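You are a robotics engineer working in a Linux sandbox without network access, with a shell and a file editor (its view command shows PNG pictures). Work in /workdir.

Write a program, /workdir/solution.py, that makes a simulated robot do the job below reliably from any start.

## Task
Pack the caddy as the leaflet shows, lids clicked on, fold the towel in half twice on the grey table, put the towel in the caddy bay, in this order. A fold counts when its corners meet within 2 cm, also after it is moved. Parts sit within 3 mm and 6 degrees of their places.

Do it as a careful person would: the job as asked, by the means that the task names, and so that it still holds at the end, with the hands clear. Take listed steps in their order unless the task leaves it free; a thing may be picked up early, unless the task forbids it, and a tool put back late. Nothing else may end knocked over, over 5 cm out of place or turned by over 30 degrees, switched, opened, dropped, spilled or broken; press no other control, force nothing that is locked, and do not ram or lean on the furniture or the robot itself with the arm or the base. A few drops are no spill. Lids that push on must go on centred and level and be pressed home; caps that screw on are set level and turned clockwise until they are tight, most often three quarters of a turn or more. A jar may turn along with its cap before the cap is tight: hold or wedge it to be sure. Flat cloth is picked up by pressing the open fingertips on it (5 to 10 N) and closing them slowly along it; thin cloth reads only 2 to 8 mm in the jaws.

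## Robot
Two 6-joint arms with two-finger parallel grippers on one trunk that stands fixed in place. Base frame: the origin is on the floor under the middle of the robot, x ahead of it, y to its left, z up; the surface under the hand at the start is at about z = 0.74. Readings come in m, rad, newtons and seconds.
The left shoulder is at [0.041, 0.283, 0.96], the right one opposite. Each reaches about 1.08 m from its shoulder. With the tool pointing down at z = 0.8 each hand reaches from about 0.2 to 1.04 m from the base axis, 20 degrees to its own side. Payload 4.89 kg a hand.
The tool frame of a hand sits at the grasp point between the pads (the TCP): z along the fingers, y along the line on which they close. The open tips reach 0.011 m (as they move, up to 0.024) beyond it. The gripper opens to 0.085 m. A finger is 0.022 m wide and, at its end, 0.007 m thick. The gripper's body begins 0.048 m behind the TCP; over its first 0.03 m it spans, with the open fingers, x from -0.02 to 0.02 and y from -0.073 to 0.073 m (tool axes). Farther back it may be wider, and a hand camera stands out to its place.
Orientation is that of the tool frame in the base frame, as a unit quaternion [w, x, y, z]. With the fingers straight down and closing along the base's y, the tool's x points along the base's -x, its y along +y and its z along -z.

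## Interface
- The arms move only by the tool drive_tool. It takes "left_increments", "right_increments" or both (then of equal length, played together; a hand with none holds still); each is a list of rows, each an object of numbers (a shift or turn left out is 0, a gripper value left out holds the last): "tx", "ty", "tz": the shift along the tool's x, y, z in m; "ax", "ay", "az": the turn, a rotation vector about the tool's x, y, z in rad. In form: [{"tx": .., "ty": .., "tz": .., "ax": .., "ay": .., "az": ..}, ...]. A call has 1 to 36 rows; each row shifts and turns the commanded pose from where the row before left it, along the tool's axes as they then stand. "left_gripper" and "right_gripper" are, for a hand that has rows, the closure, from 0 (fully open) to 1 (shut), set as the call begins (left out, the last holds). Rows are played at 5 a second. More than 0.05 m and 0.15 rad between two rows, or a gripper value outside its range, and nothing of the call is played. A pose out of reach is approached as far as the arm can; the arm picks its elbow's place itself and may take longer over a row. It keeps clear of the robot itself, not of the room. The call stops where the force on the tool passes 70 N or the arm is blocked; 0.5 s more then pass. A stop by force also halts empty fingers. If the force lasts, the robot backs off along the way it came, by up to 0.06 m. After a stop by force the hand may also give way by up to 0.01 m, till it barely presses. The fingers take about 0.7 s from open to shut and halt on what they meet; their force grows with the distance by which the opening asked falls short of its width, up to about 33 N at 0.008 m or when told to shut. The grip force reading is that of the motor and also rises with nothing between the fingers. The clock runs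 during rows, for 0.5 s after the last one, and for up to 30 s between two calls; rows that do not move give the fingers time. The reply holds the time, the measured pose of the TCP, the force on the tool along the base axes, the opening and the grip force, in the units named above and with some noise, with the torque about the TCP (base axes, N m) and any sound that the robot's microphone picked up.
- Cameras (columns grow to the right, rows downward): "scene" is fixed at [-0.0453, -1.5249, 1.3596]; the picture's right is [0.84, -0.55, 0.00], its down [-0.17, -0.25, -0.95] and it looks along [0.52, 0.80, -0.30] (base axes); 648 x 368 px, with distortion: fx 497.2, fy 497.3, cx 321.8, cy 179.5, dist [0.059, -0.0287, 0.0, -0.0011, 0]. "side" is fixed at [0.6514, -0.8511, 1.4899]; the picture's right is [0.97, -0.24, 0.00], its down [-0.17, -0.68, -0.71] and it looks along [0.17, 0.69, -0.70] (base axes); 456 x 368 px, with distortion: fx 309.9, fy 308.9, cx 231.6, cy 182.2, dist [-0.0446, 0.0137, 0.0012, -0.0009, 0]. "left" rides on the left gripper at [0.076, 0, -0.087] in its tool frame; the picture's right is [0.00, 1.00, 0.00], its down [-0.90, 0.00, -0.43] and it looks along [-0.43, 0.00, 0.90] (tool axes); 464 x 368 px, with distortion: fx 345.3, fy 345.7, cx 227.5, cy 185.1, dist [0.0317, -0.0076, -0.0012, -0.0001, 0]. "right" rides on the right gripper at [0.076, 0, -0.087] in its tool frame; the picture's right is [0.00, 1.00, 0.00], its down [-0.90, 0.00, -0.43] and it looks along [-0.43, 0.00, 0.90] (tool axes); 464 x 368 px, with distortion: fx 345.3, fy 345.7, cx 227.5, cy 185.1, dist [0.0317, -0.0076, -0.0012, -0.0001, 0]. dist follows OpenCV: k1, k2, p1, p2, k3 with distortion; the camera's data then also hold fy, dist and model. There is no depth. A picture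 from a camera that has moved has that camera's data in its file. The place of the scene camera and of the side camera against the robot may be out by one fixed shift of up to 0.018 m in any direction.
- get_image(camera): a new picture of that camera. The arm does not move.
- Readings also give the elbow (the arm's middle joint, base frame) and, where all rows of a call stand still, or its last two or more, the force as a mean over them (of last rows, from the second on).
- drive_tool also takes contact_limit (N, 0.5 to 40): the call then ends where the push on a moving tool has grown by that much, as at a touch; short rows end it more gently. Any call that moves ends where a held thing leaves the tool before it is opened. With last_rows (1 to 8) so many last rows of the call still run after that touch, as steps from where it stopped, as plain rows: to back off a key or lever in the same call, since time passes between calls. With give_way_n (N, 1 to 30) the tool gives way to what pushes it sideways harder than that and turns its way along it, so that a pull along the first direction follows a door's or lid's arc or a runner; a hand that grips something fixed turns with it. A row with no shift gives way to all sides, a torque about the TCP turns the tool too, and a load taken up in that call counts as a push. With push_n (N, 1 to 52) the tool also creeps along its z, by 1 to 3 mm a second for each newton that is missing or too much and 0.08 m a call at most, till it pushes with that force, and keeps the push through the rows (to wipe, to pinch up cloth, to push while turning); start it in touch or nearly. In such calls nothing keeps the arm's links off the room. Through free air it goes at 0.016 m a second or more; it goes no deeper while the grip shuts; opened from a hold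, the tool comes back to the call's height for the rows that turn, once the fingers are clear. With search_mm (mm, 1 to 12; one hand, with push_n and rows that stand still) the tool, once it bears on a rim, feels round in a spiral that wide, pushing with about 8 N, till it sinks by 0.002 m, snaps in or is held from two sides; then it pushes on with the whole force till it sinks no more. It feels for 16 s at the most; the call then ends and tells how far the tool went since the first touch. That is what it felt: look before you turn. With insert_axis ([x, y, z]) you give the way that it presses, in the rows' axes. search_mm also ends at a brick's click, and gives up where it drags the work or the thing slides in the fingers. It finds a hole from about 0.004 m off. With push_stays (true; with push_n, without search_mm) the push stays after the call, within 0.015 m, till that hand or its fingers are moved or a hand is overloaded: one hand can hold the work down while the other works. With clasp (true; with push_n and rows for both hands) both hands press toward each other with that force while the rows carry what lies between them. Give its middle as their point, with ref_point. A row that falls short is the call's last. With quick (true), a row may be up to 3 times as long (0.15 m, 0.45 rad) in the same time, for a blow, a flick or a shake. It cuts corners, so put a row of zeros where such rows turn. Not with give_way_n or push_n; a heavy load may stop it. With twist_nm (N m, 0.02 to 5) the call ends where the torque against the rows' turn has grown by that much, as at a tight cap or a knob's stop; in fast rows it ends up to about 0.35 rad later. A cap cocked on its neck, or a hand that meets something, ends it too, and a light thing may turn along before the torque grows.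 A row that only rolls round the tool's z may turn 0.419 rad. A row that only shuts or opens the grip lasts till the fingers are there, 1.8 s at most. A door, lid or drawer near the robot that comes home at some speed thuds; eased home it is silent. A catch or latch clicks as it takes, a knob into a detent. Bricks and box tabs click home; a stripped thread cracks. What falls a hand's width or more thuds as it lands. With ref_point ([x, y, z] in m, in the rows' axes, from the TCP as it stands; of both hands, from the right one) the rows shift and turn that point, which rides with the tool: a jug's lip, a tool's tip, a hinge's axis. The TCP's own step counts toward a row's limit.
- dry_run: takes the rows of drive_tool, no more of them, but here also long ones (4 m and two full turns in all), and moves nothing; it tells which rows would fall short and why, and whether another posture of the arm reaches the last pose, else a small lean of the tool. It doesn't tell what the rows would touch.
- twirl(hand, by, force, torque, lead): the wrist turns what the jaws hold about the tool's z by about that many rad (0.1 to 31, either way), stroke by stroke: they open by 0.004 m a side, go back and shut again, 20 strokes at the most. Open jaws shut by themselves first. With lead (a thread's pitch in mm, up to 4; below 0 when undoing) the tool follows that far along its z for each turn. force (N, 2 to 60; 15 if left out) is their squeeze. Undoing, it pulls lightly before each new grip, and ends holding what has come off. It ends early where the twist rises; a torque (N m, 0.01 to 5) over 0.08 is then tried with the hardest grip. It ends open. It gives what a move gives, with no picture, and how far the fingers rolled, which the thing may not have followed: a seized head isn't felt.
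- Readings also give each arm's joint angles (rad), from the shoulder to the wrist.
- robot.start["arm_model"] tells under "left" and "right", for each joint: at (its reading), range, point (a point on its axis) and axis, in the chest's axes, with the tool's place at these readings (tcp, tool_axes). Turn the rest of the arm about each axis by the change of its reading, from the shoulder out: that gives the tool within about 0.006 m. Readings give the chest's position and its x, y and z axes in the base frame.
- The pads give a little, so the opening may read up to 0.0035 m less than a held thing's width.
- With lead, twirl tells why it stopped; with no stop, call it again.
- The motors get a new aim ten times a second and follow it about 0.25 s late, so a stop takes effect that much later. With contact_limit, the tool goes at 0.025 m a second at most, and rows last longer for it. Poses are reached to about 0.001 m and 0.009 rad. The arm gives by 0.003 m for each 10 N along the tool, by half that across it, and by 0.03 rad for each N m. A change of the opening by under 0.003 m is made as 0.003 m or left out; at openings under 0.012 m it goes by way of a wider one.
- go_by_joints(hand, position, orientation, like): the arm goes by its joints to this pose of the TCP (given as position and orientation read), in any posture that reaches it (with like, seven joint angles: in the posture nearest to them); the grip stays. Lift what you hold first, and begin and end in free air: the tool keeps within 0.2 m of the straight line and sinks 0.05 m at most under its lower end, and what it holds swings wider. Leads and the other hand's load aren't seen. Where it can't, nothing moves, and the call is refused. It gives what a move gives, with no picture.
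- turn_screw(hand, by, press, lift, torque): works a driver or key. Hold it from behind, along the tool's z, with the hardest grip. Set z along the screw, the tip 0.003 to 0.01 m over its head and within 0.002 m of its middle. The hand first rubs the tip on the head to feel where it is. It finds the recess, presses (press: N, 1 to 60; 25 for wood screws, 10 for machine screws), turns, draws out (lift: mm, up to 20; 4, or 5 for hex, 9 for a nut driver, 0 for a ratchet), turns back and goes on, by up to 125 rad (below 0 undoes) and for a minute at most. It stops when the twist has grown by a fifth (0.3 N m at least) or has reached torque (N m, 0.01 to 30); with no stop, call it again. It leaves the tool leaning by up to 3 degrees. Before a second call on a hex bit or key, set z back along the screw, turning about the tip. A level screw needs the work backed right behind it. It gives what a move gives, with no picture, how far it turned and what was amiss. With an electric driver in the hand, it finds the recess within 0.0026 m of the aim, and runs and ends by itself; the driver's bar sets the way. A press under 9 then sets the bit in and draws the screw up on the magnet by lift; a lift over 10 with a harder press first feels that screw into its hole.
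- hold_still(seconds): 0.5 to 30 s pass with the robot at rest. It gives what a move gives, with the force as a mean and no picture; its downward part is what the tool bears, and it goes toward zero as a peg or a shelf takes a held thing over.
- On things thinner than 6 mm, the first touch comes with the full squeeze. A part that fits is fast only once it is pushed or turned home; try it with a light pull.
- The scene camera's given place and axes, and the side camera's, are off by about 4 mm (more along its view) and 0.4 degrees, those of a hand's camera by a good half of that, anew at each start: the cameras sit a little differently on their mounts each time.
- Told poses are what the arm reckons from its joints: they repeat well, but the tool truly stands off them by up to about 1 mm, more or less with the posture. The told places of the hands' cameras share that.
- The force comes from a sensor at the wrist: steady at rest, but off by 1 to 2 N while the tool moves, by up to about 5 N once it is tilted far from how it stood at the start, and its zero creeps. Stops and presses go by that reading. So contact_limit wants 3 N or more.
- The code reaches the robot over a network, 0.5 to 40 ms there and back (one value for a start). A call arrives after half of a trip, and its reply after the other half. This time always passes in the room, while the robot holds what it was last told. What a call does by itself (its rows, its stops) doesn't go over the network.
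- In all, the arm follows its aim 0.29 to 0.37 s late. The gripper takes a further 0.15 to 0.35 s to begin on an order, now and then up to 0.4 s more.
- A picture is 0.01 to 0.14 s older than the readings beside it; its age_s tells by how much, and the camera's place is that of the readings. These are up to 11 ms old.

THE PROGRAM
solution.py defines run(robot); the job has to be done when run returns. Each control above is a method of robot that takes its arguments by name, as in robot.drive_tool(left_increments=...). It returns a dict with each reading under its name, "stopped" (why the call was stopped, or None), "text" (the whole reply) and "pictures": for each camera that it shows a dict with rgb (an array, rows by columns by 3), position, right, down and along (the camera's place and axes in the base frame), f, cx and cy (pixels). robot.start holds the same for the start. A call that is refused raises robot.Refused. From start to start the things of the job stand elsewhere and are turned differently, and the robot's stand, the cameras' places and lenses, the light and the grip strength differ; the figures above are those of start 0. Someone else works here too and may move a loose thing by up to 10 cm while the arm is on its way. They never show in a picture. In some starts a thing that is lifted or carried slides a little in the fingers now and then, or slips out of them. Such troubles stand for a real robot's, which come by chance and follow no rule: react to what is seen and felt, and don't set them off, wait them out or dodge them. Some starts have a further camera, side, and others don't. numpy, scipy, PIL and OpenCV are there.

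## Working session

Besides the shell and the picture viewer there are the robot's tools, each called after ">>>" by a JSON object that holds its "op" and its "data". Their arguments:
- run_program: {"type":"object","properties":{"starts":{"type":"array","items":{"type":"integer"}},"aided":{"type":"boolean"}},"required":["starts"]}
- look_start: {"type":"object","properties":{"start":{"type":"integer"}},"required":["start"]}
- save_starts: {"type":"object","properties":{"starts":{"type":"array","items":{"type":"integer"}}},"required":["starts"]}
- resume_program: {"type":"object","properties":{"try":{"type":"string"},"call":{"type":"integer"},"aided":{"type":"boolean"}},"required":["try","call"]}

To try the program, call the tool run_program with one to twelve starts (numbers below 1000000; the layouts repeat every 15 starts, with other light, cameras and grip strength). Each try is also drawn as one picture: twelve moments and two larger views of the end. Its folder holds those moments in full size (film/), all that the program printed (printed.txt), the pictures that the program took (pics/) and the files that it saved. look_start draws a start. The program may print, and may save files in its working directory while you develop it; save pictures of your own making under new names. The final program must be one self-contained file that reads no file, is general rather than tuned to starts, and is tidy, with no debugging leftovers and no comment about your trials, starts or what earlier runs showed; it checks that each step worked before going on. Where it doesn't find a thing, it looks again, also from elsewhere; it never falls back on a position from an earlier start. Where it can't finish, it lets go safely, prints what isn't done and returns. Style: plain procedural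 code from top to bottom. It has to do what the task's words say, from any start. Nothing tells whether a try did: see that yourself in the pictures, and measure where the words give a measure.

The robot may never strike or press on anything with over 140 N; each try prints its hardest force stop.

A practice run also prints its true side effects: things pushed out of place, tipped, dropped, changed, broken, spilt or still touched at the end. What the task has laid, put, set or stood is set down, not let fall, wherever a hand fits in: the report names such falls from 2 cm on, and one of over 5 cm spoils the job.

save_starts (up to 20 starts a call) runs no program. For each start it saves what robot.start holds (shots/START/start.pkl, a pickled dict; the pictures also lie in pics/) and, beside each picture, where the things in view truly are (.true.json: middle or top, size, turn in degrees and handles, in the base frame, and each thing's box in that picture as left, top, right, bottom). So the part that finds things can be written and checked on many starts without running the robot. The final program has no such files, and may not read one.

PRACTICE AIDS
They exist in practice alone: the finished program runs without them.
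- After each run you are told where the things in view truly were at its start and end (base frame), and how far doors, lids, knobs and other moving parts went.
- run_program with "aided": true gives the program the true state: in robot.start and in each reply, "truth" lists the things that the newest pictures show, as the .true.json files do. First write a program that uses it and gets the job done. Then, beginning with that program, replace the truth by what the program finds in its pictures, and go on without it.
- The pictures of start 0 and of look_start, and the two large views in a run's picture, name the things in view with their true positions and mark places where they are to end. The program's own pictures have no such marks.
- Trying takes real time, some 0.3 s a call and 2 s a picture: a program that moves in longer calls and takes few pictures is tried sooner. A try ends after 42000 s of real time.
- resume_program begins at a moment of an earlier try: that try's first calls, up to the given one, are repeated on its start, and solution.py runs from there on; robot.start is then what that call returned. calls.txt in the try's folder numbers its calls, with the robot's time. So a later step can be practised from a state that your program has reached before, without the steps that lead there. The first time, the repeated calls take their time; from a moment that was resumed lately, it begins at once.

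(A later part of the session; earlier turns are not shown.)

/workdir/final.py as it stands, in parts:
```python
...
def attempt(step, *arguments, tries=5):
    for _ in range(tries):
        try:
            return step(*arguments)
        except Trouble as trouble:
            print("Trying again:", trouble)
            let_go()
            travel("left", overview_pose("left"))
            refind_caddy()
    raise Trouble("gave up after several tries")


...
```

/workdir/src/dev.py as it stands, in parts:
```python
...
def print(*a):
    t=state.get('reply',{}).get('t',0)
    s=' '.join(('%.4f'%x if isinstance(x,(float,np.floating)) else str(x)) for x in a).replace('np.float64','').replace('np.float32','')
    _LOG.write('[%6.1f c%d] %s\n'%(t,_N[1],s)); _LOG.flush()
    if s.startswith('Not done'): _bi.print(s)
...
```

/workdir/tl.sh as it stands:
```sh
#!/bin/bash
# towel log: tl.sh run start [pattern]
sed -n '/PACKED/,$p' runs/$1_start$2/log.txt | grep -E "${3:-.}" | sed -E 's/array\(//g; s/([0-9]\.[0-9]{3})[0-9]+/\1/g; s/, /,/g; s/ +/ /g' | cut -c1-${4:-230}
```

>>> {"op": "run_program", "data": {"starts": [12,13,14,15,16,17,18,19,20,21,22,23], "aided": true}}

```text
start 12: the program ran to its end; ended at 905 s after 548 calls; force stops 0; side effects: tc towel is still touched; picture: runs/012_start12/film.png
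truly, at the start (base frame, m): training caddy middle [0.761, -0.395, 0.77], turned -83.0 degrees; caddy divider middle [0.965, -0.224, 0.782], turned -90.0 degrees; caddy divider middle [0.965, -0.26, 0.782], turned -90.0 degrees; caddy divider middle [0.965, -0.296, 0.782], turned -90.0 degrees; black stopwatch middle [0.972, -0.38, 0.75], turned -154.0 degrees; sports bottle middle [0.725, -0.128, 0.81], turned -108.0 degrees; sports bottle middle [0.799, -0.015, 0.81], turned 115.0 degrees; sports bottle middle [1.038, -0.076, 0.81], turned 89.0 degrees; sports bottle middle [0.92, -0.005, 0.81], turned 98.0 degrees; bottle lid middle [0.878, 0.158, 0.757], turned -149.0 degrees; bottle lid middle [0.732, 0.134, 0.757], turned -67.0 degrees; bottle lid middle [0.675, -0.006, 0.757], turned -170.0 degrees; bottle lid middle [0.897, -0.099, 0.757], turned 44.0 degrees; towel middle [0.858, 0.318, 0.756], its own corners [[0.93, 0.416, 0.743], [0.938, 0.257, 0.743], [0.853, 0.263, 0.773], [0.692, 0.411, 0.743]], 41% lying open; grey table top [0.945, -0.025, 0.74], turned -90.0 degrees; caddy bay top [0.724, -0.372, 0.744], turned -83.0 degrees
truly, at the end (base frame, m): training caddy middle [0.76, -0.395, 0.77], turned -84.0 degrees; caddy divider middle [0.843, -0.29, 0.782], turned -84.0 degrees; caddy divider middle [0.851, -0.357, 0.782], turned -84.0 degrees; caddy divider middle [0.858, -0.425, 0.782], turned -84.0 degrees; black stopwatch middle [0.715, -0.536, 0.754], turned -84.0 degrees; sports bottle middle [0.842, -0.256, 0.814], turned -115.0 degrees; sports bottle middle [0.848, -0.323, 0.814], turned 101.0 degrees; sports bottle middle [0.856, -0.392, 0.814], turned 96.0 degrees; sports bottle middle [0.864, -0.458, 0.814], turned 87.0 degrees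; bottle lid middle [0.842, -0.256, 0.889], turned -174.0 degrees; bottle lid middle [0.848, -0.323, 0.889], turned -95.0 degrees; bottle lid middle [0.856, -0.392, 0.889], turned 172.0 degrees; bottle lid middle [0.864, -0.458, 0.889], turned 37.0 degrees; towel middle [0.824, 0.077, 0.752], its own corners [[0.881, -0.053, 0.751], [0.713, -0.118, 0.749], [0.745, 0.094, 0.743], [0.884, 0.299, 0.747]], 40% lying open; grey table top [0.945, -0.025, 0.74], turned -90.0 degrees; caddy bay top [0.723, -0.372, 0.744], turned -84.0 degrees

start 13: the program ran to its end; ended at 757 s after 458 calls; force stops 0; side effects: none; picture: runs/012_start13/film.png
truly, at the start (base frame, m): training caddy middle [0.767, -0.477, 0.77], turned -89.0 degrees; caddy divider middle [0.965, -0.424, 0.782], turned -90.0 degrees; caddy divider middle [0.965, -0.46, 0.782], turned -90.0 degrees; caddy divider middle [0.965, -0.496, 0.782], turned -90.0 degrees; black stopwatch middle [0.902, -0.708, 0.75], turned 11.0 degrees; sports bottle middle [0.904, -0.064, 0.81], turned 96.0 degrees; sports bottle middle [0.861, -0.235, 0.81], turned -55.0 degrees; sports bottle middle [0.701, -0.241, 0.81], turned 72.0 degrees; sports bottle middle [0.947, -0.193, 0.81], turned -88.0 degrees; bottle lid middle [0.777, -0.143, 0.757], turned 144.0 degrees; bottle lid middle [0.98, -0.276, 0.757], turned -65.0 degrees; bottle lid middle [0.669, -0.055, 0.757], turned -155.0 degrees; bottle lid middle [0.802, -0.037, 0.757], turned -94.0 degrees; towel middle [0.823, 0.186, 0.758], its own corners [[0.888, 0.278, 0.743], [0.902, 0.121, 0.743], [0.806, 0.122, 0.809], [0.656, 0.267, 0.743]], 39% lying open; grey table top [0.945, -0.225, 0.74], turned -90.0 degrees; caddy bay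 top [0.732, -0.45, 0.744], turned -89.0 degrees
truly, at the end (base frame, m): training caddy middle [0.765, -0.476, 0.77], turned -89.0 degrees; caddy divider middle [0.859, -0.379, 0.782], turned -89.0 degrees; caddy divider middle [0.859, -0.447, 0.782], turned -89.0 degrees; caddy divider middle [0.861, -0.515, 0.782], turned -89.0 degrees; black stopwatch middle [0.708, -0.613, 0.754], turned -89.0 degrees; sports bottle middle [0.857, -0.344, 0.814], turned 81.0 degrees; sports bottle middle [0.859, -0.412, 0.814], turned -57.0 degrees; sports bottle middle [0.86, -0.481, 0.814], turned 72.0 degrees; sports bottle middle [0.863, -0.548, 0.814], turned -93.0 degrees; bottle lid middle [0.857, -0.344, 0.889], turned 135.0 degrees; bottle lid middle [0.859, -0.412, 0.889], turned -65.0 degrees; bottle lid middle [0.86, -0.481, 0.889], turned -174.0 degrees; bottle lid middle [0.863, -0.548, 0.889], turned -110.0 degrees; towel middle [0.786, 0.101, 0.755], its own corners [[0.775, 0.274, 0.745], [0.712, 0.067, 0.746], [0.795, -0.113, 0.746], [0.74, 0.097, 0.743]], 38% lying open; grey table top [0.945, -0.225, 0.74], turned -90.0 degrees; caddy bay top [0.731, -0.449, 0.744], turned -89.0 degrees

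start 14: the program ran to its end; ended at 1037 s after 653 calls; force stops 0; side effects: none; picture: runs/012_start14/film.png
truly, at the start (base frame, m): training caddy middle [0.758, -0.336, 0.77], turned -88.0 degrees; caddy divider middle [0.965, -0.274, 0.782], turned -90.0 degrees; caddy divider middle [0.965, -0.31, 0.782], turned -90.0 degrees; caddy divider middle [0.965, -0.346, 0.782], turned -90.0 degrees; black stopwatch middle [0.973, -0.443, 0.75], turned 143.0 degrees; sports bottle middle [1.017, -0.045, 0.81], turned -141.0 degrees; sports bottle middle [0.73, -0.088, 0.81], turned -31.0 degrees; sports bottle middle [0.828, -0.101, 0.81], turned 156.0 degrees; sports bottle middle [0.698, 0.025, 0.81], turned 102.0 degrees; bottle lid middle [0.998, 0.134, 0.757], turned 96.0 degrees; bottle lid middle [0.965, -0.191, 0.757], turned 130.0 degrees; bottle lid middle [0.908, 0.125, 0.757], turned 125.0 degrees; bottle lid middle [0.823, 0.003, 0.757], turned -69.0 degrees; towel middle [0.798, 0.34, 0.756], its own corners [[0.864, 0.443, 0.743], [0.878, 0.291, 0.742], [0.72, 0.184, 0.743], [0.653, 0.434, 0.743]], 41% lying open; grey table top [0.945, -0.075, 0.74], turned -90.0 degrees; caddy bay top [0.723, -0.309, 0.744], turned -88.0 degrees
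truly, at the end (base frame, m): training caddy middle [0.758, -0.336, 0.77], turned -88.0 degrees; caddy divider middle [0.849, -0.237, 0.782], turned -88.0 degrees; caddy divider middle [0.851, -0.305, 0.782], turned -88.0 degrees; caddy divider middle [0.854, -0.373, 0.782], turned -88.0 degrees; black stopwatch middle [0.973, -0.443, 0.75], turned 143.0 degrees; sports bottle middle [0.849, -0.202, 0.814], turned -154.0 degrees; sports bottle middle [0.851, -0.27, 0.814], turned -45.0 degrees; sports bottle middle [0.853, -0.339, 0.814], turned 145.0 degrees; sports bottle middle [0.855, -0.405, 0.814], turned 76.0 degrees; bottle lid middle [0.849, -0.202, 0.889], turned 69.0 degrees; bottle lid middle [0.851, -0.27, 0.889], turned 127.0 degrees; bottle lid middle [0.853, -0.339, 0.889], turned 97.0 degrees; bottle lid middle [0.855, -0.405, 0.889], turned -88.0 degrees; towel middle [0.727, -0.326, 0.759], its own corners [[0.652, -0.246, 0.747], [0.673, -0.234, 0.75], [0.691, -0.23, 0.747], [0.669, -0.223, 0.773]], 28% lying open; grey table top [0.945, -0.075, 0.74], turned -90.0 degrees; caddy bay top [0.723, -0.309, 0.744], turned -88.0 degrees

start 15: the program ran to its end; ended at 832 s after 529 calls; force stops 0; side effects: tc towel is still touched; picture: runs/012_start15/film.png
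truly, at the start (base frame, m): training caddy middle [0.761, -0.401, 0.77], turned -96.0 degrees; caddy divider middle [0.965, -0.324, 0.782], turned -90.0 degrees; caddy divider middle [0.965, -0.36, 0.782], turned -90.0 degrees; caddy divider middle [0.965, -0.396, 0.782], turned -90.0 degrees; black stopwatch middle [0.979, -0.492, 0.75], turned 51.0 degrees; sports bottle middle [0.974, -0.049, 0.81], turned -85.0 degrees; sports bottle middle [0.888, 0.075, 0.81], turned -27.0 degrees; sports bottle middle [0.688, -0.097, 0.81], turned 63.0 degrees; sports bottle middle [0.865, -0.153, 0.81], turned 165.0 degrees; bottle lid middle [0.695, 0.067, 0.757], turned -177.0 degrees; bottle lid middle [0.953, -0.163, 0.757], turned 137.0 degrees; bottle lid middle [0.793, 0.036, 0.757], turned -35.0 degrees; bottle lid middle [0.786, -0.068, 0.757], turned 29.0 degrees; towel middle [0.829, 0.267, 0.755], its own corners [[0.89, 0.35, 0.743], [0.908, 0.199, 0.743], [0.805, 0.198, 0.796], [0.672, 0.371, 0.743]], 42% lying open; grey table top [0.945, -0.125, 0.74], turned -90.0 degrees; caddy bay top [0.73, -0.37, 0.744], turned -96.0 degrees
truly, at the end (base frame, m): training caddy middle [0.762, -0.401, 0.77], turned -97.0 degrees; caddy divider middle [0.867, -0.317, 0.782], turned -96.0 degrees; caddy divider middle [0.86, -0.385, 0.782], turned -97.0 degrees; caddy divider middle [0.851, -0.453, 0.782], turned -97.0 degrees; black stopwatch middle [0.688, -0.529, 0.754], turned -96.0 degrees; sports bottle middle [0.873, -0.283, 0.814], turned -106.0 degrees; sports bottle middle [0.863, -0.351, 0.814], turned -57.0 degrees; sports bottle middle [0.856, -0.417, 0.814], turned 39.0 degrees; sports bottle middle [0.847, -0.486, 0.814], turned 149.0 degrees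; bottle lid middle [0.873, -0.283, 0.889], turned 148.0 degrees; bottle lid middle [0.863, -0.351, 0.889], turned 122.0 degrees; bottle lid middle [0.856, -0.417, 0.889], turned -64.0 degrees; bottle lid middle [0.847, -0.486, 0.889], turned 6.0 degrees; towel middle [0.759, 0.314, 0.755], its own corners [[0.795, 0.36, 0.763], [0.802, 0.262, 0.743], [0.691, 0.142, 0.75], [0.764, 0.191, 0.745]], 33% lying open; grey table top [0.945, -0.125, 0.74], turned -90.0 degrees; caddy bay top [0.731, -0.37, 0.744], turned -97.0 degrees

start 16: the program ran to its end; ended at 873 s after 567 calls; force stops 0; side effects: none; picture: runs/012_start16/film.png
truly, at the start (base frame, m): training caddy middle [0.761, -0.446, 0.77], turned -94.0 degrees; caddy divider middle [0.965, -0.374, 0.782], turned -90.0 degrees; caddy divider middle [0.965, -0.41, 0.782], turned -90.0 degrees; caddy divider middle [0.965, -0.446, 0.782], turned -90.0 degrees; black stopwatch middle [0.991, -0.564, 0.75], turned 61.0 degrees; sports bottle middle [1.068, 0.045, 0.81], turned -91.0 degrees; sports bottle middle [1.016, -0.297, 0.81], turned 11.0 degrees; sports bottle middle [0.755, 0.022, 0.81], turned 39.0 degrees; sports bottle middle [0.969, -0.03, 0.81], turned -19.0 degrees; bottle lid middle [0.688, -0.177, 0.757], turned 40.0 degrees; bottle lid middle [0.868, -0.135, 0.757], turned -15.0 degrees; bottle lid middle [0.775, -0.079, 0.757], turned 149.0 degrees; bottle lid middle [0.83, -0.22, 0.757], turned -128.0 degrees; towel middle [0.798, 0.245, 0.756], its own corners [[0.873, 0.335, 0.746], [0.881, 0.179, 0.743], [0.746, 0.131, 0.762], [0.642, 0.351, 0.743]], 42% lying open; grey table top [0.945, -0.175, 0.74], turned -90.0 degrees; caddy bay top [0.73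, -0.416, 0.744], turned -94.0 degrees
truly, at the end (base frame, m): training caddy middle [0.761, -0.447, 0.77], turned -94.0 degrees; caddy divider middle [0.863, -0.359, 0.782], turned -94.0 degrees; caddy divider middle [0.858, -0.427, 0.782], turned -94.0 degrees; caddy divider middle [0.853, -0.495, 0.782], turned -94.0 degrees; black stopwatch middle [0.692, -0.578, 0.754], turned -95.0 degrees; sports bottle middle [1.068, 0.045, 0.81], turned -91.0 degrees; sports bottle middle [0.86, -0.393, 0.814], turned 8.0 degrees; sports bottle middle [0.855, -0.461, 0.814], turned 12.0 degrees; sports bottle middle [0.852, -0.531, 0.814], turned -39.0 degrees; bottle lid middle [0.695, -0.18, 0.757], turned 27.0 degrees; bottle lid middle [0.86, -0.393, 0.889], turned -30.0 degrees; bottle lid middle [0.855, -0.461, 0.889], turned -138.0 degrees; bottle lid middle [0.852, -0.531, 0.889], turned -91.0 degrees; towel middle [0.727, 0.115, 0.75], its own corners [[0.665, -0.075, 0.743], [0.818, 0.078, 0.742], [0.758, 0.271, 0.748], [0.747, 0.176, 0.743]], 46% lying open; grey table top [0.945, -0.175, 0.74], turned -90.0 degrees; caddy bay top [0.729, -0.417, 0.744], turned -94.0 degrees

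start 17: the program ran to its end; ended at 958 s after 619 calls; force stops 0; side effects: none; picture: runs/012_start17/film.png
truly, at the start (base frame, m): training caddy middle [0.769, -0.433, 0.77], turned -94.0 degrees; caddy divider middle [0.965, -0.324, 0.782], turned -90.0 degrees; caddy divider middle [0.965, -0.36, 0.782], turned -90.0 degrees; caddy divider middle [0.965, -0.396, 0.782], turned -90.0 degrees; black stopwatch middle [0.969, -0.593, 0.75], turned -96.0 degrees; sports bottle middle [0.823, 0.06, 0.81], turned 23.0 degrees; sports bottle middle [0.989, -0.078, 0.81], turned 22.0 degrees; sports bottle middle [0.656, -0.039, 0.81], turned -32.0 degrees; sports bottle middle [1.054, 0.056, 0.81], turned 107.0 degrees; bottle lid middle [0.668, 0.046, 0.757], turned 158.0 degrees; bottle lid middle [0.77, -0.057, 0.757], turned -74.0 degrees; bottle lid middle [0.918, -0.17, 0.757], turned -143.0 degrees; bottle lid middle [0.69, -0.134, 0.757], turned -141.0 degrees; towel middle [0.854, 0.268, 0.756], its own corners [[0.921, 0.364, 0.743], [0.934, 0.206, 0.743], [0.834, 0.229, 0.787], [0.688, 0.36, 0.743]], 41% lying open; grey table top [0.945, -0.125, 0.74], turned -90.0 degrees; caddy bay top [0.737, -0.403, 0.744], turned -94.0 degrees
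truly, at the end (base frame, m): training caddy middle [0.766, -0.436, 0.77], turned -94.0 degrees; caddy divider middle [0.868, -0.348, 0.782], turned -94.0 degrees; caddy divider middle [0.863, -0.416, 0.782], turned -94.0 degrees; caddy divider middle [0.858, -0.483, 0.782], turned -94.0 degrees; black stopwatch middle [0.697, -0.568, 0.754], turned -95.0 degrees; sports bottle middle [0.871, -0.316, 0.814], turned -5.0 degrees; sports bottle middle [0.866, -0.383, 0.814], turned 5.0 degrees; sports bottle middle [0.861, -0.452, 0.814], turned -59.0 degrees; sports bottle middle [0.857, -0.516, 0.814], turned 80.0 degrees; bottle lid middle [0.871, -0.316, 0.889], turned 149.0 degrees; bottle lid middle [0.866, -0.383, 0.889], turned -101.0 degrees; bottle lid middle [0.861, -0.452, 0.889], turned -155.0 degrees; bottle lid middle [0.857, -0.516, 0.889], turned 134.0 degrees; towel middle [0.746, -0.415, 0.762], its own corners [[0.697, -0.347, 0.747], [0.695, -0.316, 0.748], [0.722, -0.308, 0.763], [0.645, -0.417, 0.748]], 27% lying open; grey table top [0.945, -0.125, 0.74], turned -90.0 degrees; caddy bay top [0.735, -0.406, 0.744], turned -94.0 degrees

start 18: the program ran to its end; ended at 882 s after 554 calls; force stops 0; side effects: none; picture: runs/012_start18/film.png
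truly, at the start (base frame, m): training caddy middle [0.77, -0.474, 0.77], turned -87.0 degrees; caddy divider middle [0.965, -0.374, 0.782], turned -90.0 degrees; caddy divider middle [0.965, -0.41, 0.782], turned -90.0 degrees; caddy divider middle [0.965, -0.446, 0.782], turned -90.0 degrees; black stopwatch middle [0.973, -0.536, 0.75], turned 9.0 degrees; sports bottle middle [0.858, -0.229, 0.81], turned 112.0 degrees; sports bottle middle [1.034, 0.133, 0.81], turned 106.0 degrees; sports bottle middle [0.951, -0.066, 0.81], turned -102.0 degrees; sports bottle middle [0.956, -0.201, 0.81], turned -54.0 degrees; bottle lid middle [0.831, -0.035, 0.757], turned -54.0 degrees; bottle lid middle [0.725, -0.146, 0.757], turned -106.0 degrees; bottle lid middle [0.737, -0.227, 0.757], turned -169.0 degrees; bottle lid middle [0.691, -0.051, 0.757], turned -165.0 degrees; towel middle [0.816, 0.234, 0.756], its own corners [[0.887, 0.331, 0.744], [0.895, 0.172, 0.743], [0.808, 0.181, 0.785], [0.65, 0.316, 0.743]], 40% lying open; grey table top [0.945, -0.175, 0.74], turned -90.0 degrees; caddy bay top [0.735, -0.448, 0.744], turned -87.0 degrees
truly, at the end (base frame, m): training caddy middle [0.77, -0.472, 0.77], turned -88.0 degrees; caddy divider middle [0.861, -0.373, 0.782], turned -87.0 degrees; caddy divider middle [0.864, -0.441, 0.782], turned -87.0 degrees; caddy divider middle [0.868, -0.508, 0.782], turned -88.0 degrees; black stopwatch middle [0.717, -0.611, 0.754], turned -88.0 degrees; sports bottle middle [0.86, -0.34, 0.814], turned 111.0 degrees; sports bottle middle [0.862, -0.408, 0.814], turned 81.0 degrees; sports bottle middle [0.866, -0.475, 0.814], turned -113.0 degrees; sports bottle middle [0.87, -0.542, 0.814], turned -57.0 degrees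; bottle lid middle [0.86, -0.34, 0.889], turned -68.0 degrees; bottle lid middle [0.862, -0.408, 0.889], turned -146.0 degrees; bottle lid middle [0.866, -0.475, 0.889], turned -176.0 degrees; bottle lid middle [0.87, -0.542, 0.889], turned -176.0 degrees; towel middle [0.778, 0.1, 0.752], its own corners [[0.709, 0.056, 0.751], [0.681, 0.282, 0.772], [0.669, 0.021, 0.745], [0.798, -0.015, 0.743]], 41% lying open; grey table top [0.945, -0.175, 0.74], turned -90.0 degrees; caddy bay top [0.735, -0.446, 0.744], turned -88.0 degrees

start 19: the program ran to its end; ended at 886 s after 573 calls; force stops 0; side effects: none; picture: runs/012_start19/film.png
truly, at the start (base frame, m): training caddy middle [0.77, -0.477, 0.77], turned -90.0 degrees; caddy divider middle [0.965, -0.424, 0.782], turned -90.0 degrees; caddy divider middle [0.965, -0.46, 0.782], turned -90.0 degrees; caddy divider middle [0.965, -0.496, 0.782], turned -90.0 degrees; black stopwatch middle [0.901, -0.753, 0.75], turned -17.0 degrees; sports bottle middle [0.914, -0.261, 0.81], turned -102.0 degrees; sports bottle middle [0.927, 0.035, 0.81], turned -37.0 degrees; sports bottle middle [1.006, -0.257, 0.81], turned 91.0 degrees; sports bottle middle [0.946, -0.064, 0.81], turned 97.0 degrees; bottle lid middle [0.69, -0.228, 0.757], turned 74.0 degrees; bottle lid middle [0.664, -0.039, 0.757], turned -147.0 degrees; bottle lid middle [0.849, -0.073, 0.757], turned -64.0 degrees; bottle lid middle [0.798, -0.2, 0.757], turned 117.0 degrees; towel middle [0.789, 0.164, 0.756], its own corners [[0.856, 0.259, 0.744], [0.876, 0.1, 0.743], [0.751, 0.115, 0.81], [0.619, 0.256, 0.743]], 42% lying open; caddy bay top [0.736, -0.449, 0.744], turned -90.0 degrees
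truly, at the end (base frame, m): training caddy middle [0.77, -0.476, 0.77], turned -90.0 degrees; caddy divider middle [0.865, -0.38, 0.782], turned -90.0 degrees; caddy divider middle [0.865, -0.449, 0.782], turned -90.0 degrees; caddy divider middle [0.865, -0.516, 0.782], turned -90.0 degrees; black stopwatch middle [0.71, -0.612, 0.754], turned -90.0 degrees; sports bottle middle [0.865, -0.347, 0.814], turned -105.0 degrees; sports bottle middle [0.865, -0.414, 0.814], turned -58.0 degrees; sports bottle middle [0.864, -0.483, 0.814], turned 90.0 degrees; sports bottle middle [0.864, -0.549, 0.814], turned 101.0 degrees; bottle lid middle [0.865, -0.347, 0.889], turned 70.0 degrees; bottle lid middle [0.865, -0.414, 0.889], turned -169.0 degrees; bottle lid middle [0.864, -0.483, 0.889], turned -78.0 degrees; bottle lid middle [0.864, -0.549, 0.889], turned 111.0 degrees; towel middle [0.777, 0.077, 0.745], its own corners [[0.936, 0.239, 0.743], [0.732, 0.085, 0.743], [0.632, -0.11, 0.743], [0.901, -0.106, 0.757]], 79% lying open; grey table top [0.945, -0.225, 0.74], turned -90.0 degrees; caddy bay top [0.736, -0.449, 0.744], turned -90.0 degrees

start 20: the program ran to its end; ended at 829 s after 524 calls; force stops 0; side effects: none; picture: runs/012_start20/film.png
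truly, at the start (base frame, m): training caddy middle [0.775, -0.338, 0.77], turned -90.0 degrees; caddy divider middle [0.965, -0.274, 0.782], turned -90.0 degrees; caddy divider middle [0.965, -0.31, 0.782], turned -90.0 degrees; caddy divider middle [0.965, -0.346, 0.782], turned -90.0 degrees; black stopwatch middle [0.81, -0.577, 0.75], turned 104.0 degrees; sports bottle middle [0.992, -0.093, 0.81], turned -69.0 degrees; sports bottle middle [0.966, 0.038, 0.81], turned -141.0 degrees; sports bottle middle [0.867, -0.088, 0.81], turned 94.0 degrees; sports bottle middle [0.706, -0.121, 0.81], turned 110.0 degrees; bottle lid middle [0.917, 0.169, 0.757], turned -11.0 degrees; bottle lid middle [0.67, 0.022, 0.757], turned 123.0 degrees; bottle lid middle [0.837, 0.047, 0.757], turned -20.0 degrees; bottle lid middle [0.78, -0.032, 0.757], turned 0.0 degrees; towel middle [0.795, 0.348, 0.756], its own corners [[0.863, 0.45, 0.744], [0.872, 0.287, 0.743], [0.744, 0.201, 0.743], [0.622, 0.431, 0.743]], 44% lying open; grey table top [0.945, -0.075, 0.74], turned -90.0 degrees; caddy bay top [0.741, -0.31, 0.744], turned -90.0 degrees
truly, at the end (base frame, m): training caddy middle [0.773, -0.338, 0.77], turned -90.0 degrees; caddy divider middle [0.867, -0.243, 0.782], turned -90.0 degrees; caddy divider middle [0.867, -0.311, 0.782], turned -90.0 degrees; caddy divider middle [0.868, -0.378, 0.782], turned -90.0 degrees; black stopwatch middle [0.712, -0.475, 0.754], turned -90.0 degrees; sports bottle middle [0.869, -0.209, 0.814], turned -79.0 degrees; sports bottle middle [0.87, -0.277, 0.814], turned -161.0 degrees; sports bottle middle [0.868, -0.345, 0.814], turned 80.0 degrees; sports bottle middle [0.867, -0.412, 0.814], turned 96.0 degrees; bottle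 lid middle [0.869, -0.209, 0.889], turned -42.0 degrees; bottle lid middle [0.87, -0.277, 0.889], turned 98.0 degrees; bottle lid middle [0.868, -0.345, 0.889], turned -43.0 degrees; bottle lid middle [0.867, -0.412, 0.889], turned -21.0 degrees; towel middle [0.76, -0.072, 0.762], its own corners [[0.825, -0.019, 0.758], [0.886, -0.043, 0.743], [0.687, -0.055, 0.772], [0.835, 0.013, 0.763]], 22% lying open; grey table top [0.945, -0.075, 0.74], turned -90.0 degrees; caddy bay top [0.739, -0.311, 0.744], turned -90.0 degrees

start 21: the program ran to its end; ended at 890 s after 543 calls; force stops 0; side effects: none; picture: runs/012_start21/film.png
truly, at the start (base frame, m): training caddy middle [0.772, -0.348, 0.77], turned -94.0 degrees; caddy divider middle [0.965, -0.274, 0.782], turned -90.0 degrees; caddy divider middle [0.965, -0.31, 0.782], turned -90.0 degrees; caddy divider middle [0.965, -0.346, 0.782], turned -90.0 degrees; black stopwatch middle [0.953, -0.59, 0.75], turned -3.0 degrees; sports bottle middle [1.012, 0.07, 0.81], turned -44.0 degrees; sports bottle middle [0.914, -0.092, 0.81], turned 47.0 degrees; sports bottle middle [0.979, -0.201, 0.81], turned 172.0 degrees; sports bottle middle [0.688, 0.011, 0.81], turned 40.0 degrees; bottle lid middle [0.724, 0.114, 0.757], turned -177.0 degrees; bottle lid middle [0.793, -0.117, 0.757], turned -37.0 degrees; bottle lid middle [0.775, -0.014, 0.757], turned 73.0 degrees; bottle lid middle [0.676, -0.087, 0.757], turned -128.0 degrees; towel middle [0.806, 0.329, 0.756], its own corners [[0.876, 0.424, 0.743], [0.89, 0.267, 0.742], [0.762, 0.206, 0.76], [0.639, 0.424, 0.743]], 43% lying open; caddy bay top [0.74, -0.318, 0.744], turned -94.0 degrees
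truly, at the end (base frame, m): training caddy middle [0.772, -0.346, 0.77], turned -94.0 degrees; caddy divider middle [0.873, -0.257, 0.782], turned -94.0 degrees; caddy divider middle [0.868, -0.325, 0.782], turned -94.0 degrees; caddy divider middle [0.864, -0.393, 0.782], turned -94.0 degrees; black stopwatch middle [0.704, -0.477, 0.754], turned -94.0 degrees; sports bottle middle [0.876, -0.223, 0.814], turned -74.0 degrees; sports bottle middle [0.87, -0.291, 0.814], turned 31.0 degrees; sports bottle middle [0.868, -0.357, 0.814], turned 165.0 degrees; sports bottle middle [0.86, -0.426, 0.814], turned 12.0 degrees; bottle lid middle [0.876, -0.223, 0.889], turned 150.0 degrees; bottle lid middle [0.87, -0.291, 0.889], turned -69.0 degrees; bottle lid middle [0.868, -0.357, 0.889], turned 49.0 degrees; bottle lid middle [0.86, -0.426, 0.889], turned -153.0 degrees; towel middle [0.839, 0.118, 0.753], its own corners [[0.772, 0.149, 0.743], [0.895, 0.339, 0.754], [0.818, -0.034, 0.749], [0.716, -0.069, 0.744]], 37% lying open; grey table top [0.945, -0.075, 0.74], turned -90.0 degrees; caddy bay top [0.74, -0.316, 0.744], turned -94.0 degrees

start 22: the program ran to its end; ended at 918 s after 569 calls; force stops 0; side effects: none; picture: runs/012_start22/film.png
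truly, at the start (base frame, m): training caddy middle [0.775, -0.388, 0.77], turned -90.0 degrees; caddy divider middle [0.965, -0.324, 0.782], turned -90.0 degrees; caddy divider middle [0.965, -0.36, 0.782], turned -90.0 degrees; caddy divider middle [0.965, -0.396, 0.782], turned -90.0 degrees; black stopwatch middle [0.98, -0.552, 0.75], turned 24.0 degrees; sports bottle middle [0.862, -0.067, 0.81], turned -95.0 degrees; sports bottle middle [0.851, 0.055, 0.81], turned 44.0 degrees; sports bottle middle [0.785, -0.167, 0.81], turned -14.0 degrees; sports bottle middle [1.007, -0.167, 0.81], turned -51.0 degrees; bottle lid middle [0.705, -0.159, 0.757], turned 174.0 degrees; bottle lid middle [0.972, -0.04, 0.757], turned 36.0 degrees; bottle lid middle [0.725, 0.085, 0.757], turned 111.0 degrees; bottle lid middle [0.721, -0.075, 0.757], turned -37.0 degrees; towel middle [0.804, 0.278, 0.756], its own corners [[0.889, 0.357, 0.743], [0.885, 0.195, 0.743], [0.785, 0.249, 0.786], [0.657, 0.398, 0.743]], 39% lying open; grey table top [0.945, -0.125, 0.74], turned -90.0 degrees; caddy bay top [0.741, -0.36, 0.744], turned -90.0 degrees
truly, at the end (base frame, m): training caddy middle [0.775, -0.388, 0.77], turned -90.0 degrees; caddy divider middle [0.869, -0.292, 0.782], turned -90.0 degrees; caddy divider middle [0.87, -0.36, 0.782], turned -90.0 degrees; caddy divider middle [0.87, -0.428, 0.782], turned -90.0 degrees; black stopwatch middle [0.715, -0.524, 0.754], turned -90.0 degrees; sports bottle middle [0.871, -0.258, 0.814], turned -109.0 degrees; sports bottle middle [0.87, -0.326, 0.814], turned 21.0 degrees; sports bottle middle [0.87, -0.396, 0.814], turned -23.0 degrees; sports bottle middle [0.869, -0.463, 0.814], turned -57.0 degrees; bottle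 lid middle [0.871, -0.258, 0.889], turned 133.0 degrees; bottle lid middle [0.87, -0.326, 0.889], turned 22.0 degrees; bottle lid middle [0.87, -0.396, 0.889], turned 83.0 degrees; bottle lid middle [0.869, -0.463, 0.889], turned -53.0 degrees; towel middle [0.758, 0.115, 0.744], its own corners [[0.649, 0.325, 0.743], [0.912, 0.275, 0.749], [0.899, -0.081, 0.745], [0.627, -0.088, 0.743]], 92% lying open; grey table top [0.945, -0.125, 0.74], turned -90.0 degrees; caddy bay top [0.741, -0.36, 0.744], turned -90.0 degrees

start 23: the program ran to its end; ended at 1038 s after 671 calls; force stops 0; side effects: none; picture: runs/012_start23/film.png
truly, at the start (base frame, m): training caddy middle [0.758, -0.419, 0.77], turned -94.0 degrees; caddy divider middle [0.965, -0.374, 0.782], turned -90.0 degrees; caddy divider middle [0.965, -0.41, 0.782], turned -90.0 degrees; caddy divider middle [0.965, -0.446, 0.782], turned -90.0 degrees; black stopwatch middle [0.969, -0.577, 0.75], turned -159.0 degrees; sports bottle middle [1.054, -0.116, 0.81], turned 69.0 degrees; sports bottle middle [0.78, -0.167, 0.81], turned 89.0 degrees; sports bottle middle [0.988, -0.225, 0.81], turned -112.0 degrees; sports bottle middle [0.814, 0.048, 0.81], turned -127.0 degrees; bottle lid middle [1.032, -0.007, 0.757], turned 54.0 degrees; bottle lid middle [0.912, -0.074, 0.757], turned 152.0 degrees; bottle lid middle [0.712, -0.088, 0.757], turned -63.0 degrees; bottle lid middle [0.657, -0.198, 0.757], turned 26.0 degrees; towel middle [0.79, 0.216, 0.757], its own corners [[0.853, 0.314, 0.743], [0.873, 0.16, 0.742], [0.771, 0.123, 0.783], [0.618, 0.298, 0.743]], 41% lying open; grey table top [0.945, -0.175, 0.74], turned -90.0 degrees; caddy bay top [0.726,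 -0.389, 0.744], turned -94.0 degrees
truly, at the end (base frame, m): training caddy middle [0.759, -0.419, 0.77], turned -94.0 degrees; caddy divider middle [0.86, -0.331, 0.782], turned -94.0 degrees; caddy divider middle [0.856, -0.399, 0.782], turned -94.0 degrees; caddy divider middle [0.85, -0.467, 0.782], turned -94.0 degrees; black stopwatch middle [0.689, -0.552, 0.754], turned -94.0 degrees; sports bottle middle [0.863, -0.298, 0.814], turned 55.0 degrees; sports bottle middle [0.859, -0.365, 0.814], turned 76.0 degrees; sports bottle middle [0.853, -0.432, 0.814], turned -119.0 degrees; sports bottle middle [0.848, -0.501, 0.814], turned -154.0 degrees; bottle lid middle [0.863, -0.298, 0.889], turned 27.0 degrees; bottle lid middle [0.859, -0.365, 0.889], turned 135.0 degrees; bottle lid middle [0.853, -0.432, 0.889], turned -83.0 degrees; bottle lid middle [0.848, -0.501, 0.889], turned -33.0 degrees; towel middle [0.825, 0.07, 0.752], its own corners [[0.638, -0.073, 0.743], [0.904, -0.11, 0.757], [0.856, 0.276, 0.743], [0.829, 0.096, 0.781]], 49% lying open; grey table top [0.945, -0.175, 0.74], turned -90.0 degrees; caddy bay top [0.727, -0.39, 0.744], turned -94.0 degrees
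```

```bash
cd /workdir; for s in 12 13 14 15 16 17 18 19 20 21 22 23; do echo "== $s"; sed '/PACKED/,$d' runs/012_start$s/log.txt | grep -E "Trying|GAVE|Not done" | cut -c1-90 | head -7; ./tl.sh 012 $s 'Trying|trail length|near corners' 130 | sed -E 's/near corners.*\] ([0-9.]+ area)/near \1/; s/Trying again: //; s/\[ ?[0-9.]+ (c[0-9]+)\]/\1/; s/ \[.*//' | cut -c1-70 | tr '\n' ';'; echo; done
```

```text
== 12
[ 228.1 c133] Trying again: what the hand held slipped out of the fingers
[ 294.5 c170] Trying again: the bottle doesn't go into its compartment
c333 near 0.244 area 0.416;c349 trail length 0.474;c393 near 0.426 area 0.371;c404 the towel slipped or caught: stopped in row 15 (left hand): the h;c408 near 0.164 area 0.250;c425 trail length 0.374;c446 trail length 0.477;c467 can't make out the towel's long edge;c477 near 0.300 area 0.350;c493 trail length 0.473;c536 near 0.434 area 0.431;c547 the towel isn't in the fingers;
== 13
c290 near 0.229 area 0.404;c302 the towel slipped or caught: stopped in row 8 (left hand): the he;c306 near 0.229 area 0.500;c322 trail length 0.475;c366 near 0.451 area 0.440;c383 trail length 0.459;c396 the towel isn't in the fingers;c406 near 0.249 area 0.379;c418 the towel slipped or caught: stopped in row 6 (left hand): the he;c422 near 0.255 area 0.376;c439 trail length 0.461;c451 the towel slipped or caught: stopped in row 12 (right hand): the ;
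== 14
[ 520.3 c300] Trying again: the black stopwatch isn't where it was seen
[ 549.1 c319] Trying again: the black stopwatch isn't where it was seen
[ 575.9 c338] Trying again: the black stopwatch isn't where it was seen
[ 596.6 c353] GAVE UP gave up after several tries
c356 near 0.244 area 0.434;c372 trail length 0.451;c416 near 0.432 area 0.458;c433 trail length 0.433;c477 near 0.376 area 0.392;c488 the towel slipped or caught: stopped in row 9 (left hand): the he;c492 near 0.401 area 0.410;c509 trail length 0.393;c531 trail length 0.455;c574 near 0.412 area 0.970;
== 15
c277 near 0.246 area 0.434;c294 trail length 0.455;c338 near 0.194 area 0.530;c355 trail length 0.464;c398 near 0.198 area 0.668;c414 trail length 0.471;c457 near 0.468 area 0.483;c469 the towel slipped or caught: stopped in row 13 (left hand): the h;c473 near 0.134 area 0.210;c490 trail length 0.220;c512 trail length 0.339;c528 the towel isn't in the fingers;
== 16
[ 289.5 c183] Trying again: the red bottle isn't where it was seen
[ 304.7 c192] Trying again: the red bottle isn't where it was seen
[ 319.8 c201] Trying again: the red bottle isn't where it was seen
[ 325.0 c204] GAVE UP gave up after several tries
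c309 near 0.196 area 0.442;c325 trail length 0.445;c358 the towel slipped or caught: stopped in row 8 (right hand): the h;c368 near 0.332 area 0.323;c384 trail length 0.435;c429 near 0.442 area 0.377;c445 trail length 0.445;c460 the towel slipped or caught: stopped in row 7 (right hand): the h;c470 near 0.317 area 0.510;c486 trail length 0.436;c530 near 0.410 area 0.711;c546 trail length 0.480;c560 the towel slipped or caught: stopped in row 10 (left hand): the h;
== 17
[ 296.2 c179] Trying again: what the hand held slipped out of the fingers
[ 348.8 c212] Trying again: what the hand held slipped out of the fingers
[ 410.7 c250] Trying again: what the hand held slipped out of the fingers
c362 near 0.247 area 0.432;c379 trail length 0.467;c412 the towel slipped or caught: stopped in row 6 (right hand): the h;c422 near 0.364 area 0.401;c439 trail length 0.436;c484 near 0.398 area 0.610;c501 trail length 0.474;c544 near 0.410 area 0.923;
== 18
c297 near 0.233 area 0.419;c313 trail length 0.474;c357 near 0.444 area 0.403;c373 trail length 0.458;c417 near 0.411 area 0.746;c433 trail length 0.465;c476 near 0.412 area 0.944;c488 the towel slipped or caught: stopped in row 2 (left hand): the he;c498 near 0.300 area 0.340;c514 trail length 0.499;c547 the towel slipped or caught: stopped in row 4 (left hand): the he;
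== 19
[ 204.9 c123] Trying again: the caddy isn't where it was seen
[ 298.9 c180] Trying again: what the hand held slipped out of the fingers
c322 near 0.162 area 0.433;c338 trail length 0.472;c382 near 0.413 area 0.393;c393 the towel slipped or caught: stopped in row 7 (left hand): the he;c397 near 0.415 area 0.404;c413 trail length 0.453;c457 near 0.230 area 0.374;c473 trail length 0.458;c516 near 0.400 area 0.427;c533 trail length 0.448;
== 20
c295 near 0.239 area 0.466;c311 trail length 0.472;c344 the towel isn't in the fingers;c354 near 0.337 area 0.392;c370 trail length 0.467;c381 the towel isn't in the fingers;c391 near 0.341 area 0.401;c407 trail length 0.440;c440 the towel isn't in the fingers;c450 near 0.346 area 0.374;c466 trail length 0.438;c511 near 0.459 area 0.441;c523 the towel slipped or caught: stopped in row 14 (left hand): the h;
== 21
[  40.5 c27] Trying again: what the hand held slipped out of the fingers
c283 near 0.193 area 0.453;c299 trail length 0.446;c343 near 0.388 area 0.331;c359 trail length 0.439;c402 near 0.413 area 0.916;c414 the towel slipped or caught: stopped in row 2 (left hand): the he;c424 near 0.328 area 0.301;c440 trail length 0.472;c484 near 0.457 area 0.450;c501 trail length 0.441;
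== 22
c312 near 0.246 area 0.412;c329 trail length 0.454;c360 the towel isn't in the fingers;c370 near 0.341 area 0.401;c386 trail length 0.427;c431 near 0.403 area 0.639;c447 trail length 0.467;c490 near 0.412 area 0.994;c503 the towel slipped or caught: stopped in row 3 (right hand): the h;c513 near 0.287 area 0.407;c529 trail length 0.475;
== 23
c323 near 0.170 area 0.420;c340 trail length 0.424;c385 near 0.406 area 0.680;c402 trail length 0.469;c414 the towel isn't in the fingers;c424 near 0.321 area 0.392;c441 trail length 0.400;c463 trail length 0.370;c485 trail length 0.383;c507 trail length 0.474;c518 the towel isn't in the fingers;c528 near 0.325 area 0.426;c545 trail length 0.488;c558 the towel slipped or caught: stopped in row 9 (right hand): the h;c568 near 0.371 area 0.369;c585 trail length 0.358;c607 trail length 0.403;c629 trail length 0.445;
```

```bash
cd /workdir && cat > tc.py <<'E'
import sys,re
run=sys.argv[1]
for s in sys.argv[2].split(','):
    L=open(f'runs/{run}_start{s}/log.txt').read().split('PACKED')[-1].splitlines()
    print('==',s); n=0
    lo,hi=(int(x) for x in sys.argv[3].split('-')) if len(sys.argv)>3 else (0,9999)
    for l in L:
        m=re.match(r'\[ *[\d.]+ c(\d+)\] *(.*)',l)
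        if not m or not lo<=int(m[1])<=hi: continue
        t=m[2].replace('array(','').replace(')','').replace('(','')
        if t.startswith('holding'):
            v=re.findall(r"'(\w)\w+', ([\d.]+), \[([^\]]*)\]",t); t='   h '+' '.join(f"{a}{float(b)*1000:.1f}[{','.join(str(round(float(x))) for x in c.split(','))}]" for a,b,c in v)
            print(t,end=''); continue
        if t.startswith(('heap corners','triangle corners','variant','!')) and len(sys.argv)<5: continue
        t=re.sub(r'(\d\.\d{3})\d+',r'\1',t).replace(', ',',').replace('PEEK ','')
        t=re.sub(r' +',' ',t); t=re.sub(r' open [\d.]+','',t)
        print('\n'+m[1],t[:170],end='')
    print()
E
python3 tc.py 012 12,18,21 0-420 | cut -c1-220 | head -90
```

```text
== 12

333 survey [[930,416,3],[938,257,3],[853,263,33],[692,411,3]] d [159,174,238,90,290,221] top 54 tips []
333 near corners [[0.69 ,0.407],[0.801,0.189]] 0.244 area 0.416
335 close look [[4.694,0.527]]
338 pressed {'left': 0.003} [[-0.5, 0.2, 5.1]]
343 pinched [[930,416,3],[938,257,3],[852,265,33],[717,397,2]] d [159,173,214,91,262,191] top 54 tips [[717,393,3]]   h l4.4[-1,1,5]   h l4.1[0,1,0]
345 hang [[671,4,143],[689,-111,28],[666,-130,272],[685,-85,516]] d [164,186,384,246,489,249] top 526 tips [[680,-86,515]]   h l4.1[0,0,0]
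349 trailed [[761,174,3],[731,-33,7],[586,352,2],[824,434,41]] d [209,250,270,411,477,255] top 51 tips [[818,434,42]]
349 trail length 0.474 [ 0.732 -0.033]
351 close look [[-0.952, 0.523]]
354 pressed {'right': 0.002} [[-1.7, 0.1, 7.1]]
359 pinched [[761,175,3],[738,-4,8],[586,352,2],[824,434,41]] d [181,249,269,387,448,255] top 51 tips [[818,434,42],[739,-3,2]]   h l4.1[0,0,0] r4.4[0,-2,7]   h l4.1[0,0,0] r4.4[0,0,-1]   h l4.1[0,-1,0] r4.1[0,0,-1]
362 hang2 [[617,55,3],[566,-37,126],[578,269,-94],[571,379,119]] d [162,238,347,377,416,240] top 135 tips [[565,381,119],[565,-37,120]]   h l4.1[0,0,0] r4.1[0,0,-1]
364 draped [[724,50,3],[851,-35,14],[619,269,3],[856,376,8]] d [153,243,352,383,411,260] top 33 tips [[850,378,8],[850,-35,9]]
366 opened [[724,51,4],[860,-33,17],[619,269,3],[856,376,8]] d [160,242,351,387,409,260] top 32 tips [[850,379,8]]
372 close look [[ 4.166,-5.761]]
375 pressed {'right': 0.011} [[-0.1,-0.4, 5.4]]
381 pinched [[746,70,6],[854,-36,27],[619,270,3],[856,376,8]] d [153,237,325,387,412,260] top 34 tips [[850,379,8],[753,64,10]]   h l4.1[0,0,1] r6.0[-2,-2,5]   h l4.1[0,-1,0] r4.8[0,0,-1]   h l4.1[0,-2,0] r4.4[0,2,0]
384 hang2 [[501,-55,77],[567,-153,62],[521,112,32],[569,289,158]] d [119,174,360,271,452,223] top 170 tips [[565,293,159],[565,-68,160]]   h l4.1[0,-1,0] r4.4[-2,1,5]
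386 draped [[796,-67,48],[831,-141,3],[760,107,3],[895,287,9]] d [93,183,370,258,433,225] top 48 tips [[889,291,9],[890,-67,11]]
388 opened [[783,-63,43],[838,-138,3],[759,112,3],[893,276,3]] d [101,181,359,262,418,212] top 48 tips []
393 survey [[778,-60,43],[838,-138,3],[759,112,3],[896,277,3]] d [106,178,359,262,419,214] top 57 tips []
393 near corners [[0.867,0.268],[ 0.811,-0.155]] 0.426 area 0.371
395 close look [[6.992,0.973 ]]
398 pressed {'left': 0.002} [[0. ,0.5,5.3]]
403 pinched [[778,-60,43],[838,-138,3],[789,111,5],[896,277,3]] d [106,176,359,254,419,198] top 56 tips [[789,107,3]]   h l2.7[-2,1,8]
404 Trying again: the towel slipped or caught: stopped in row 15 left hand: the held thing left the tool; the commanded pose is now the measured one
408 survey [[729,-19,3],[816,-76,5],[725,-72,48],[710,-40,3]] d [104,70,28,101,112,57] top 60 tips []
408 near corners [[0.685,0.135],[ 0.603,-0.008]] 0.164 area 0.250
410 close look [[-0.026, 3.707]]
413 pressed {'left': 0.005} [[0.6,0. ,4.7]]
419 pinched [[729,-19,3],[786,-72,5],[724,-72,47],[710,-40,3]] d [78,69,28,75,82,56] top 60 tips [[787,-66,5]]   h l4.1[2,-1,5]   h l3.2[0,0,0]
== 18

297 survey [[887,331,4],[895,172,3],[808,181,45],[650,316,3]] d [159,174,237,97,284,212] top 53 tips []
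297 near corners [[0.648,0.312],[0.759 ,0.107]] 0.233 area 0.419
299 close look [[ 6.502,-0.648]]
302 pressed {'left': 0.002} [[-0.2, 0.1, 4.4]]
307 pinched [[887,331,4],[895,172,3],[807,182,45],[679,302,3]] d [159,174,210,98,252,180] top 53 tips [[679,301,2]]   h l4.8[0,-1,8]   h l4.0[1,0,0]
309 hang [[694,-20,143],[699,-112,26],[646,-161,272],[685,-121,513]] d [149,197,384,256,487,247] top 524 tips [[683,-122,512]]   h l4.0[1,-1,0]
313 trailed [[746,118,3],[767,-71,6],[601,281,3],[823,400,39]] d [190,218,295,389,475,254] top 51 tips [[821,399,39]]
313 trail length 0.474 [ 0.768 -0.072]
315 close look [[0.416,2. ]]
318 pressed {'right': 0.002} [[-0.5, 0.8, 7. ]]
323 pinched [[747,118,3],[775,-42,8],[601,281,3],[823,400,40]] d [163,219,294,367,446,255] top 52 tips [[820,399,39],[778,-41,3]]   h r4.4[0,-2,8] l4.0[1,0,0]   h r4.4[0,1,0] l4.0[1,0,-1]   h r4.4[0,-1,0] l4.0[0,0,0]
326 hang2 [[687,24,4],[564,-69,126],[557,234,-92],[568,347,119]] d [197,265,363,373,416,240] top 139 tips [[564,348,119],[565,-67,120]]   h r4.8[-1,0,3] l4.0[0,0,0]
328 draped [[703,-13,4],[849,-70,14],[618,241,3],[855,345,10]] d [157,268,389,388,415,259] top 30 tips [[851,346,9],[849,-69,8]]
330 opened [[703,-13,4],[848,-77,3],[617,241,3],[854,346,10]] d [158,268,390,393,423,259] top 30 tips [[851,347,9]]
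336 close look [[1.165,1.706]]
339 pressed {'right': 0.006} [[0.2,0.3,4. ]]
345 pinched [[710,-13,2],[844,-87,19],[617,241,3],[854,346,10]] d [154,270,387,399,433,259] top 37 tips [[851,346,10],[698,12,5]]   h r4.0[1,1,6] l4.0[0,0,0]   h r3.2[0,1,0] l4.0[0,0,-1]   h r2.8[0,0,-1] l4.0[1,-1,0]
348 hang2 [[543,-103,142],[618,-162,9],[557,94,1],[569,257,159]] d [164,243,361,263,448,227] top 171 tips [[565,259,159],[566,-99,159]]   h r2.8[-1,0,5] l4.0[1,0,0]
350 draped [[869,-104,15],[697,-140,16],[754,80,3],[892,258,8]] d [176,217,363,228,443,225] top 38 tips [[889,260,8],[889,-102,10]]
352 opened [[852,-92,20],[694,-138,14],[754,80,3],[893,262,7]] d [165,199,357,226,447,229] top 42 tips []
357 survey [[855,-120,14],[694,-138,14],[754,80,3],[893,265,3]] d [162,224,387,226,450,231] top 40 tips []
357 near corners [[0.867 ,0.264],[ 0.692,-0.144]] 0.444 area 0.403
359 close look [[9.883,2.161]]
362 pressed {'left': 0.003} [[ 0.3,-0.2, 5.1]]
367 pinched [[854,-121,14],[694,-138,14],[787,84,3],[894,265,3]] d [161,216,388,241,450,210] top 37 tips [[788,80,2]]   h l3.6[-1,1,6]   h l2.8[1,0,0]
369 hang [[662,-102,35],[685,-196,142],[686,-119,515],[743,-39,274]] d [144,481,260,381,213,260] top 520 tips [[680,-119,513]]   h l2.8[0,-1,0]
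373 trailed [[691,-41,8],[736,37,13],[826,399,40],[773,260,2]] d [90,461,312,374,226,154] top 49 tips [[819,399,40]]
373 trail length 0.458 [ 0.693 -0.041]
375 close look [[-0.375 , 1.458]]
378 pressed {'right': 0.003} [[-1.2,-0.2, 6.7]]
383 pinched [[693,-10,8],[736,38,13],[825,399,40],[773,261,3]] d [65,431,283,373,226,152] top 49 tips [[819,400,40],[693,-10,3]]   h r2.8[0,-1,5] l2.8[1,0,0]   h r2.8[0,0,0] l2.8[0,-1,-1]   h r2.4[0,0,-1] l2.8[1,0,0]
386 hang2 [[564,-67,125],[591,7,100],[571,344,118],[593,251,-118]] d [83,411,401,338,327,255] top 127 tips [[565,348,118],[564,-67,120]]   h r2.4[-1,0,2] l2.8[0,0,1]
388 draped [[850,-67,14],[861,7,19],[857,344,9],[629,253,3]] d [75,411,389,337,339,246] top 30 tips [[851,348,9],[850,-68,9]]
390 opened [[853,-63,11],[860,9,19],[857,344,10],[628,253,3]] d [73,407,388,335,337,247] top 30 tips [[851,348,9]]
396 close look [[-3.895, 3.388]]
399 pressed {'right': 0.006} [[-0.2, 0.5, 4.1]]
405 pinched [[861,-63,19],[858,6,20],[857,344,9],[628,253,3]] d [69,407,393,338,338,246] top 30 tips [[850,348,9],[761,-12,4]]   h r4.4[1,1,5] l2.8[1,0,1]   h r4.4[0,0,0] l2.8[0,0,-1]   h r4.4[0,0,0] l2.4[1,0,0]
408 hang2 [[530,-156,52],[562,-82,58],[570,254,159],[603,218,-96]] d [81,426,409,351,340,260] top 177 tips [[565,260,159],[565,-100,161]]   h r4.4[-2,0,3] l2.8[0,-1,1]
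410 draped [[779,-159,3],[804,-80,3],[895,253,8],[641,232,3]] d [83,428,415,345,352,255] top 27 tips [[890,259,9],[889,-100,9]]
412 opened [[781,-159,3],[803,-79,3],[891,244,10],[641,231,3]] d [83,418,414,335,350,250] top 32 tips []
417 survey [[777,-159,3],[803,-80,3],[905,241,3],[641,231,3]] d [83,420,413,337,351,264] top 29 tips []
417 near corners [[0.641,0.23 ],[ 0.771,-0.16 ]] 0.411 area 0.746
419 close look [[ 5.906,-1.773]]
== 21

283 survey [[876,424,3],[890,267,2],[762,206,20],[639,424,3]] d [158,247,237,143,296,251] top 57 tips []
283 near corners [[0.637,0.422],[0.701,0.239]] 0.193 area 0.453
285 close look [[ 4.213 ,-1.617]]
288 pressed {'left': 0.003} [[-0.1,-1.4, 6.4]]
293 pinched [[876,424,3],[890,267,2],[762,206,20],[664,407,2]] d [158,247,213,143,266,224] top 57 tips [[664,405,3]]   h l3.3[-1,0,6]   h l2.9[1,0,0]
295 hang [[723,-117,144],[702,35,38],[645,11,275],[684,-40,514]] d [186,199,380,245,482,247] top 524 tips [[681,-41,515]]   h l3.3[1,-1,0]
299 trailed [[843,95,3],[705,42,6],[658,283,3],[822,476,37]] d [148,264,383,246,451,256] top 49 tips [[819,475,38]]
299 trail length 0.446 [0.705 0.043]
301 close look [[ 0.875,-0.5 ]]
304 pressed {'right': 0.003} [[-0.7, 0. , 6.4]]
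```

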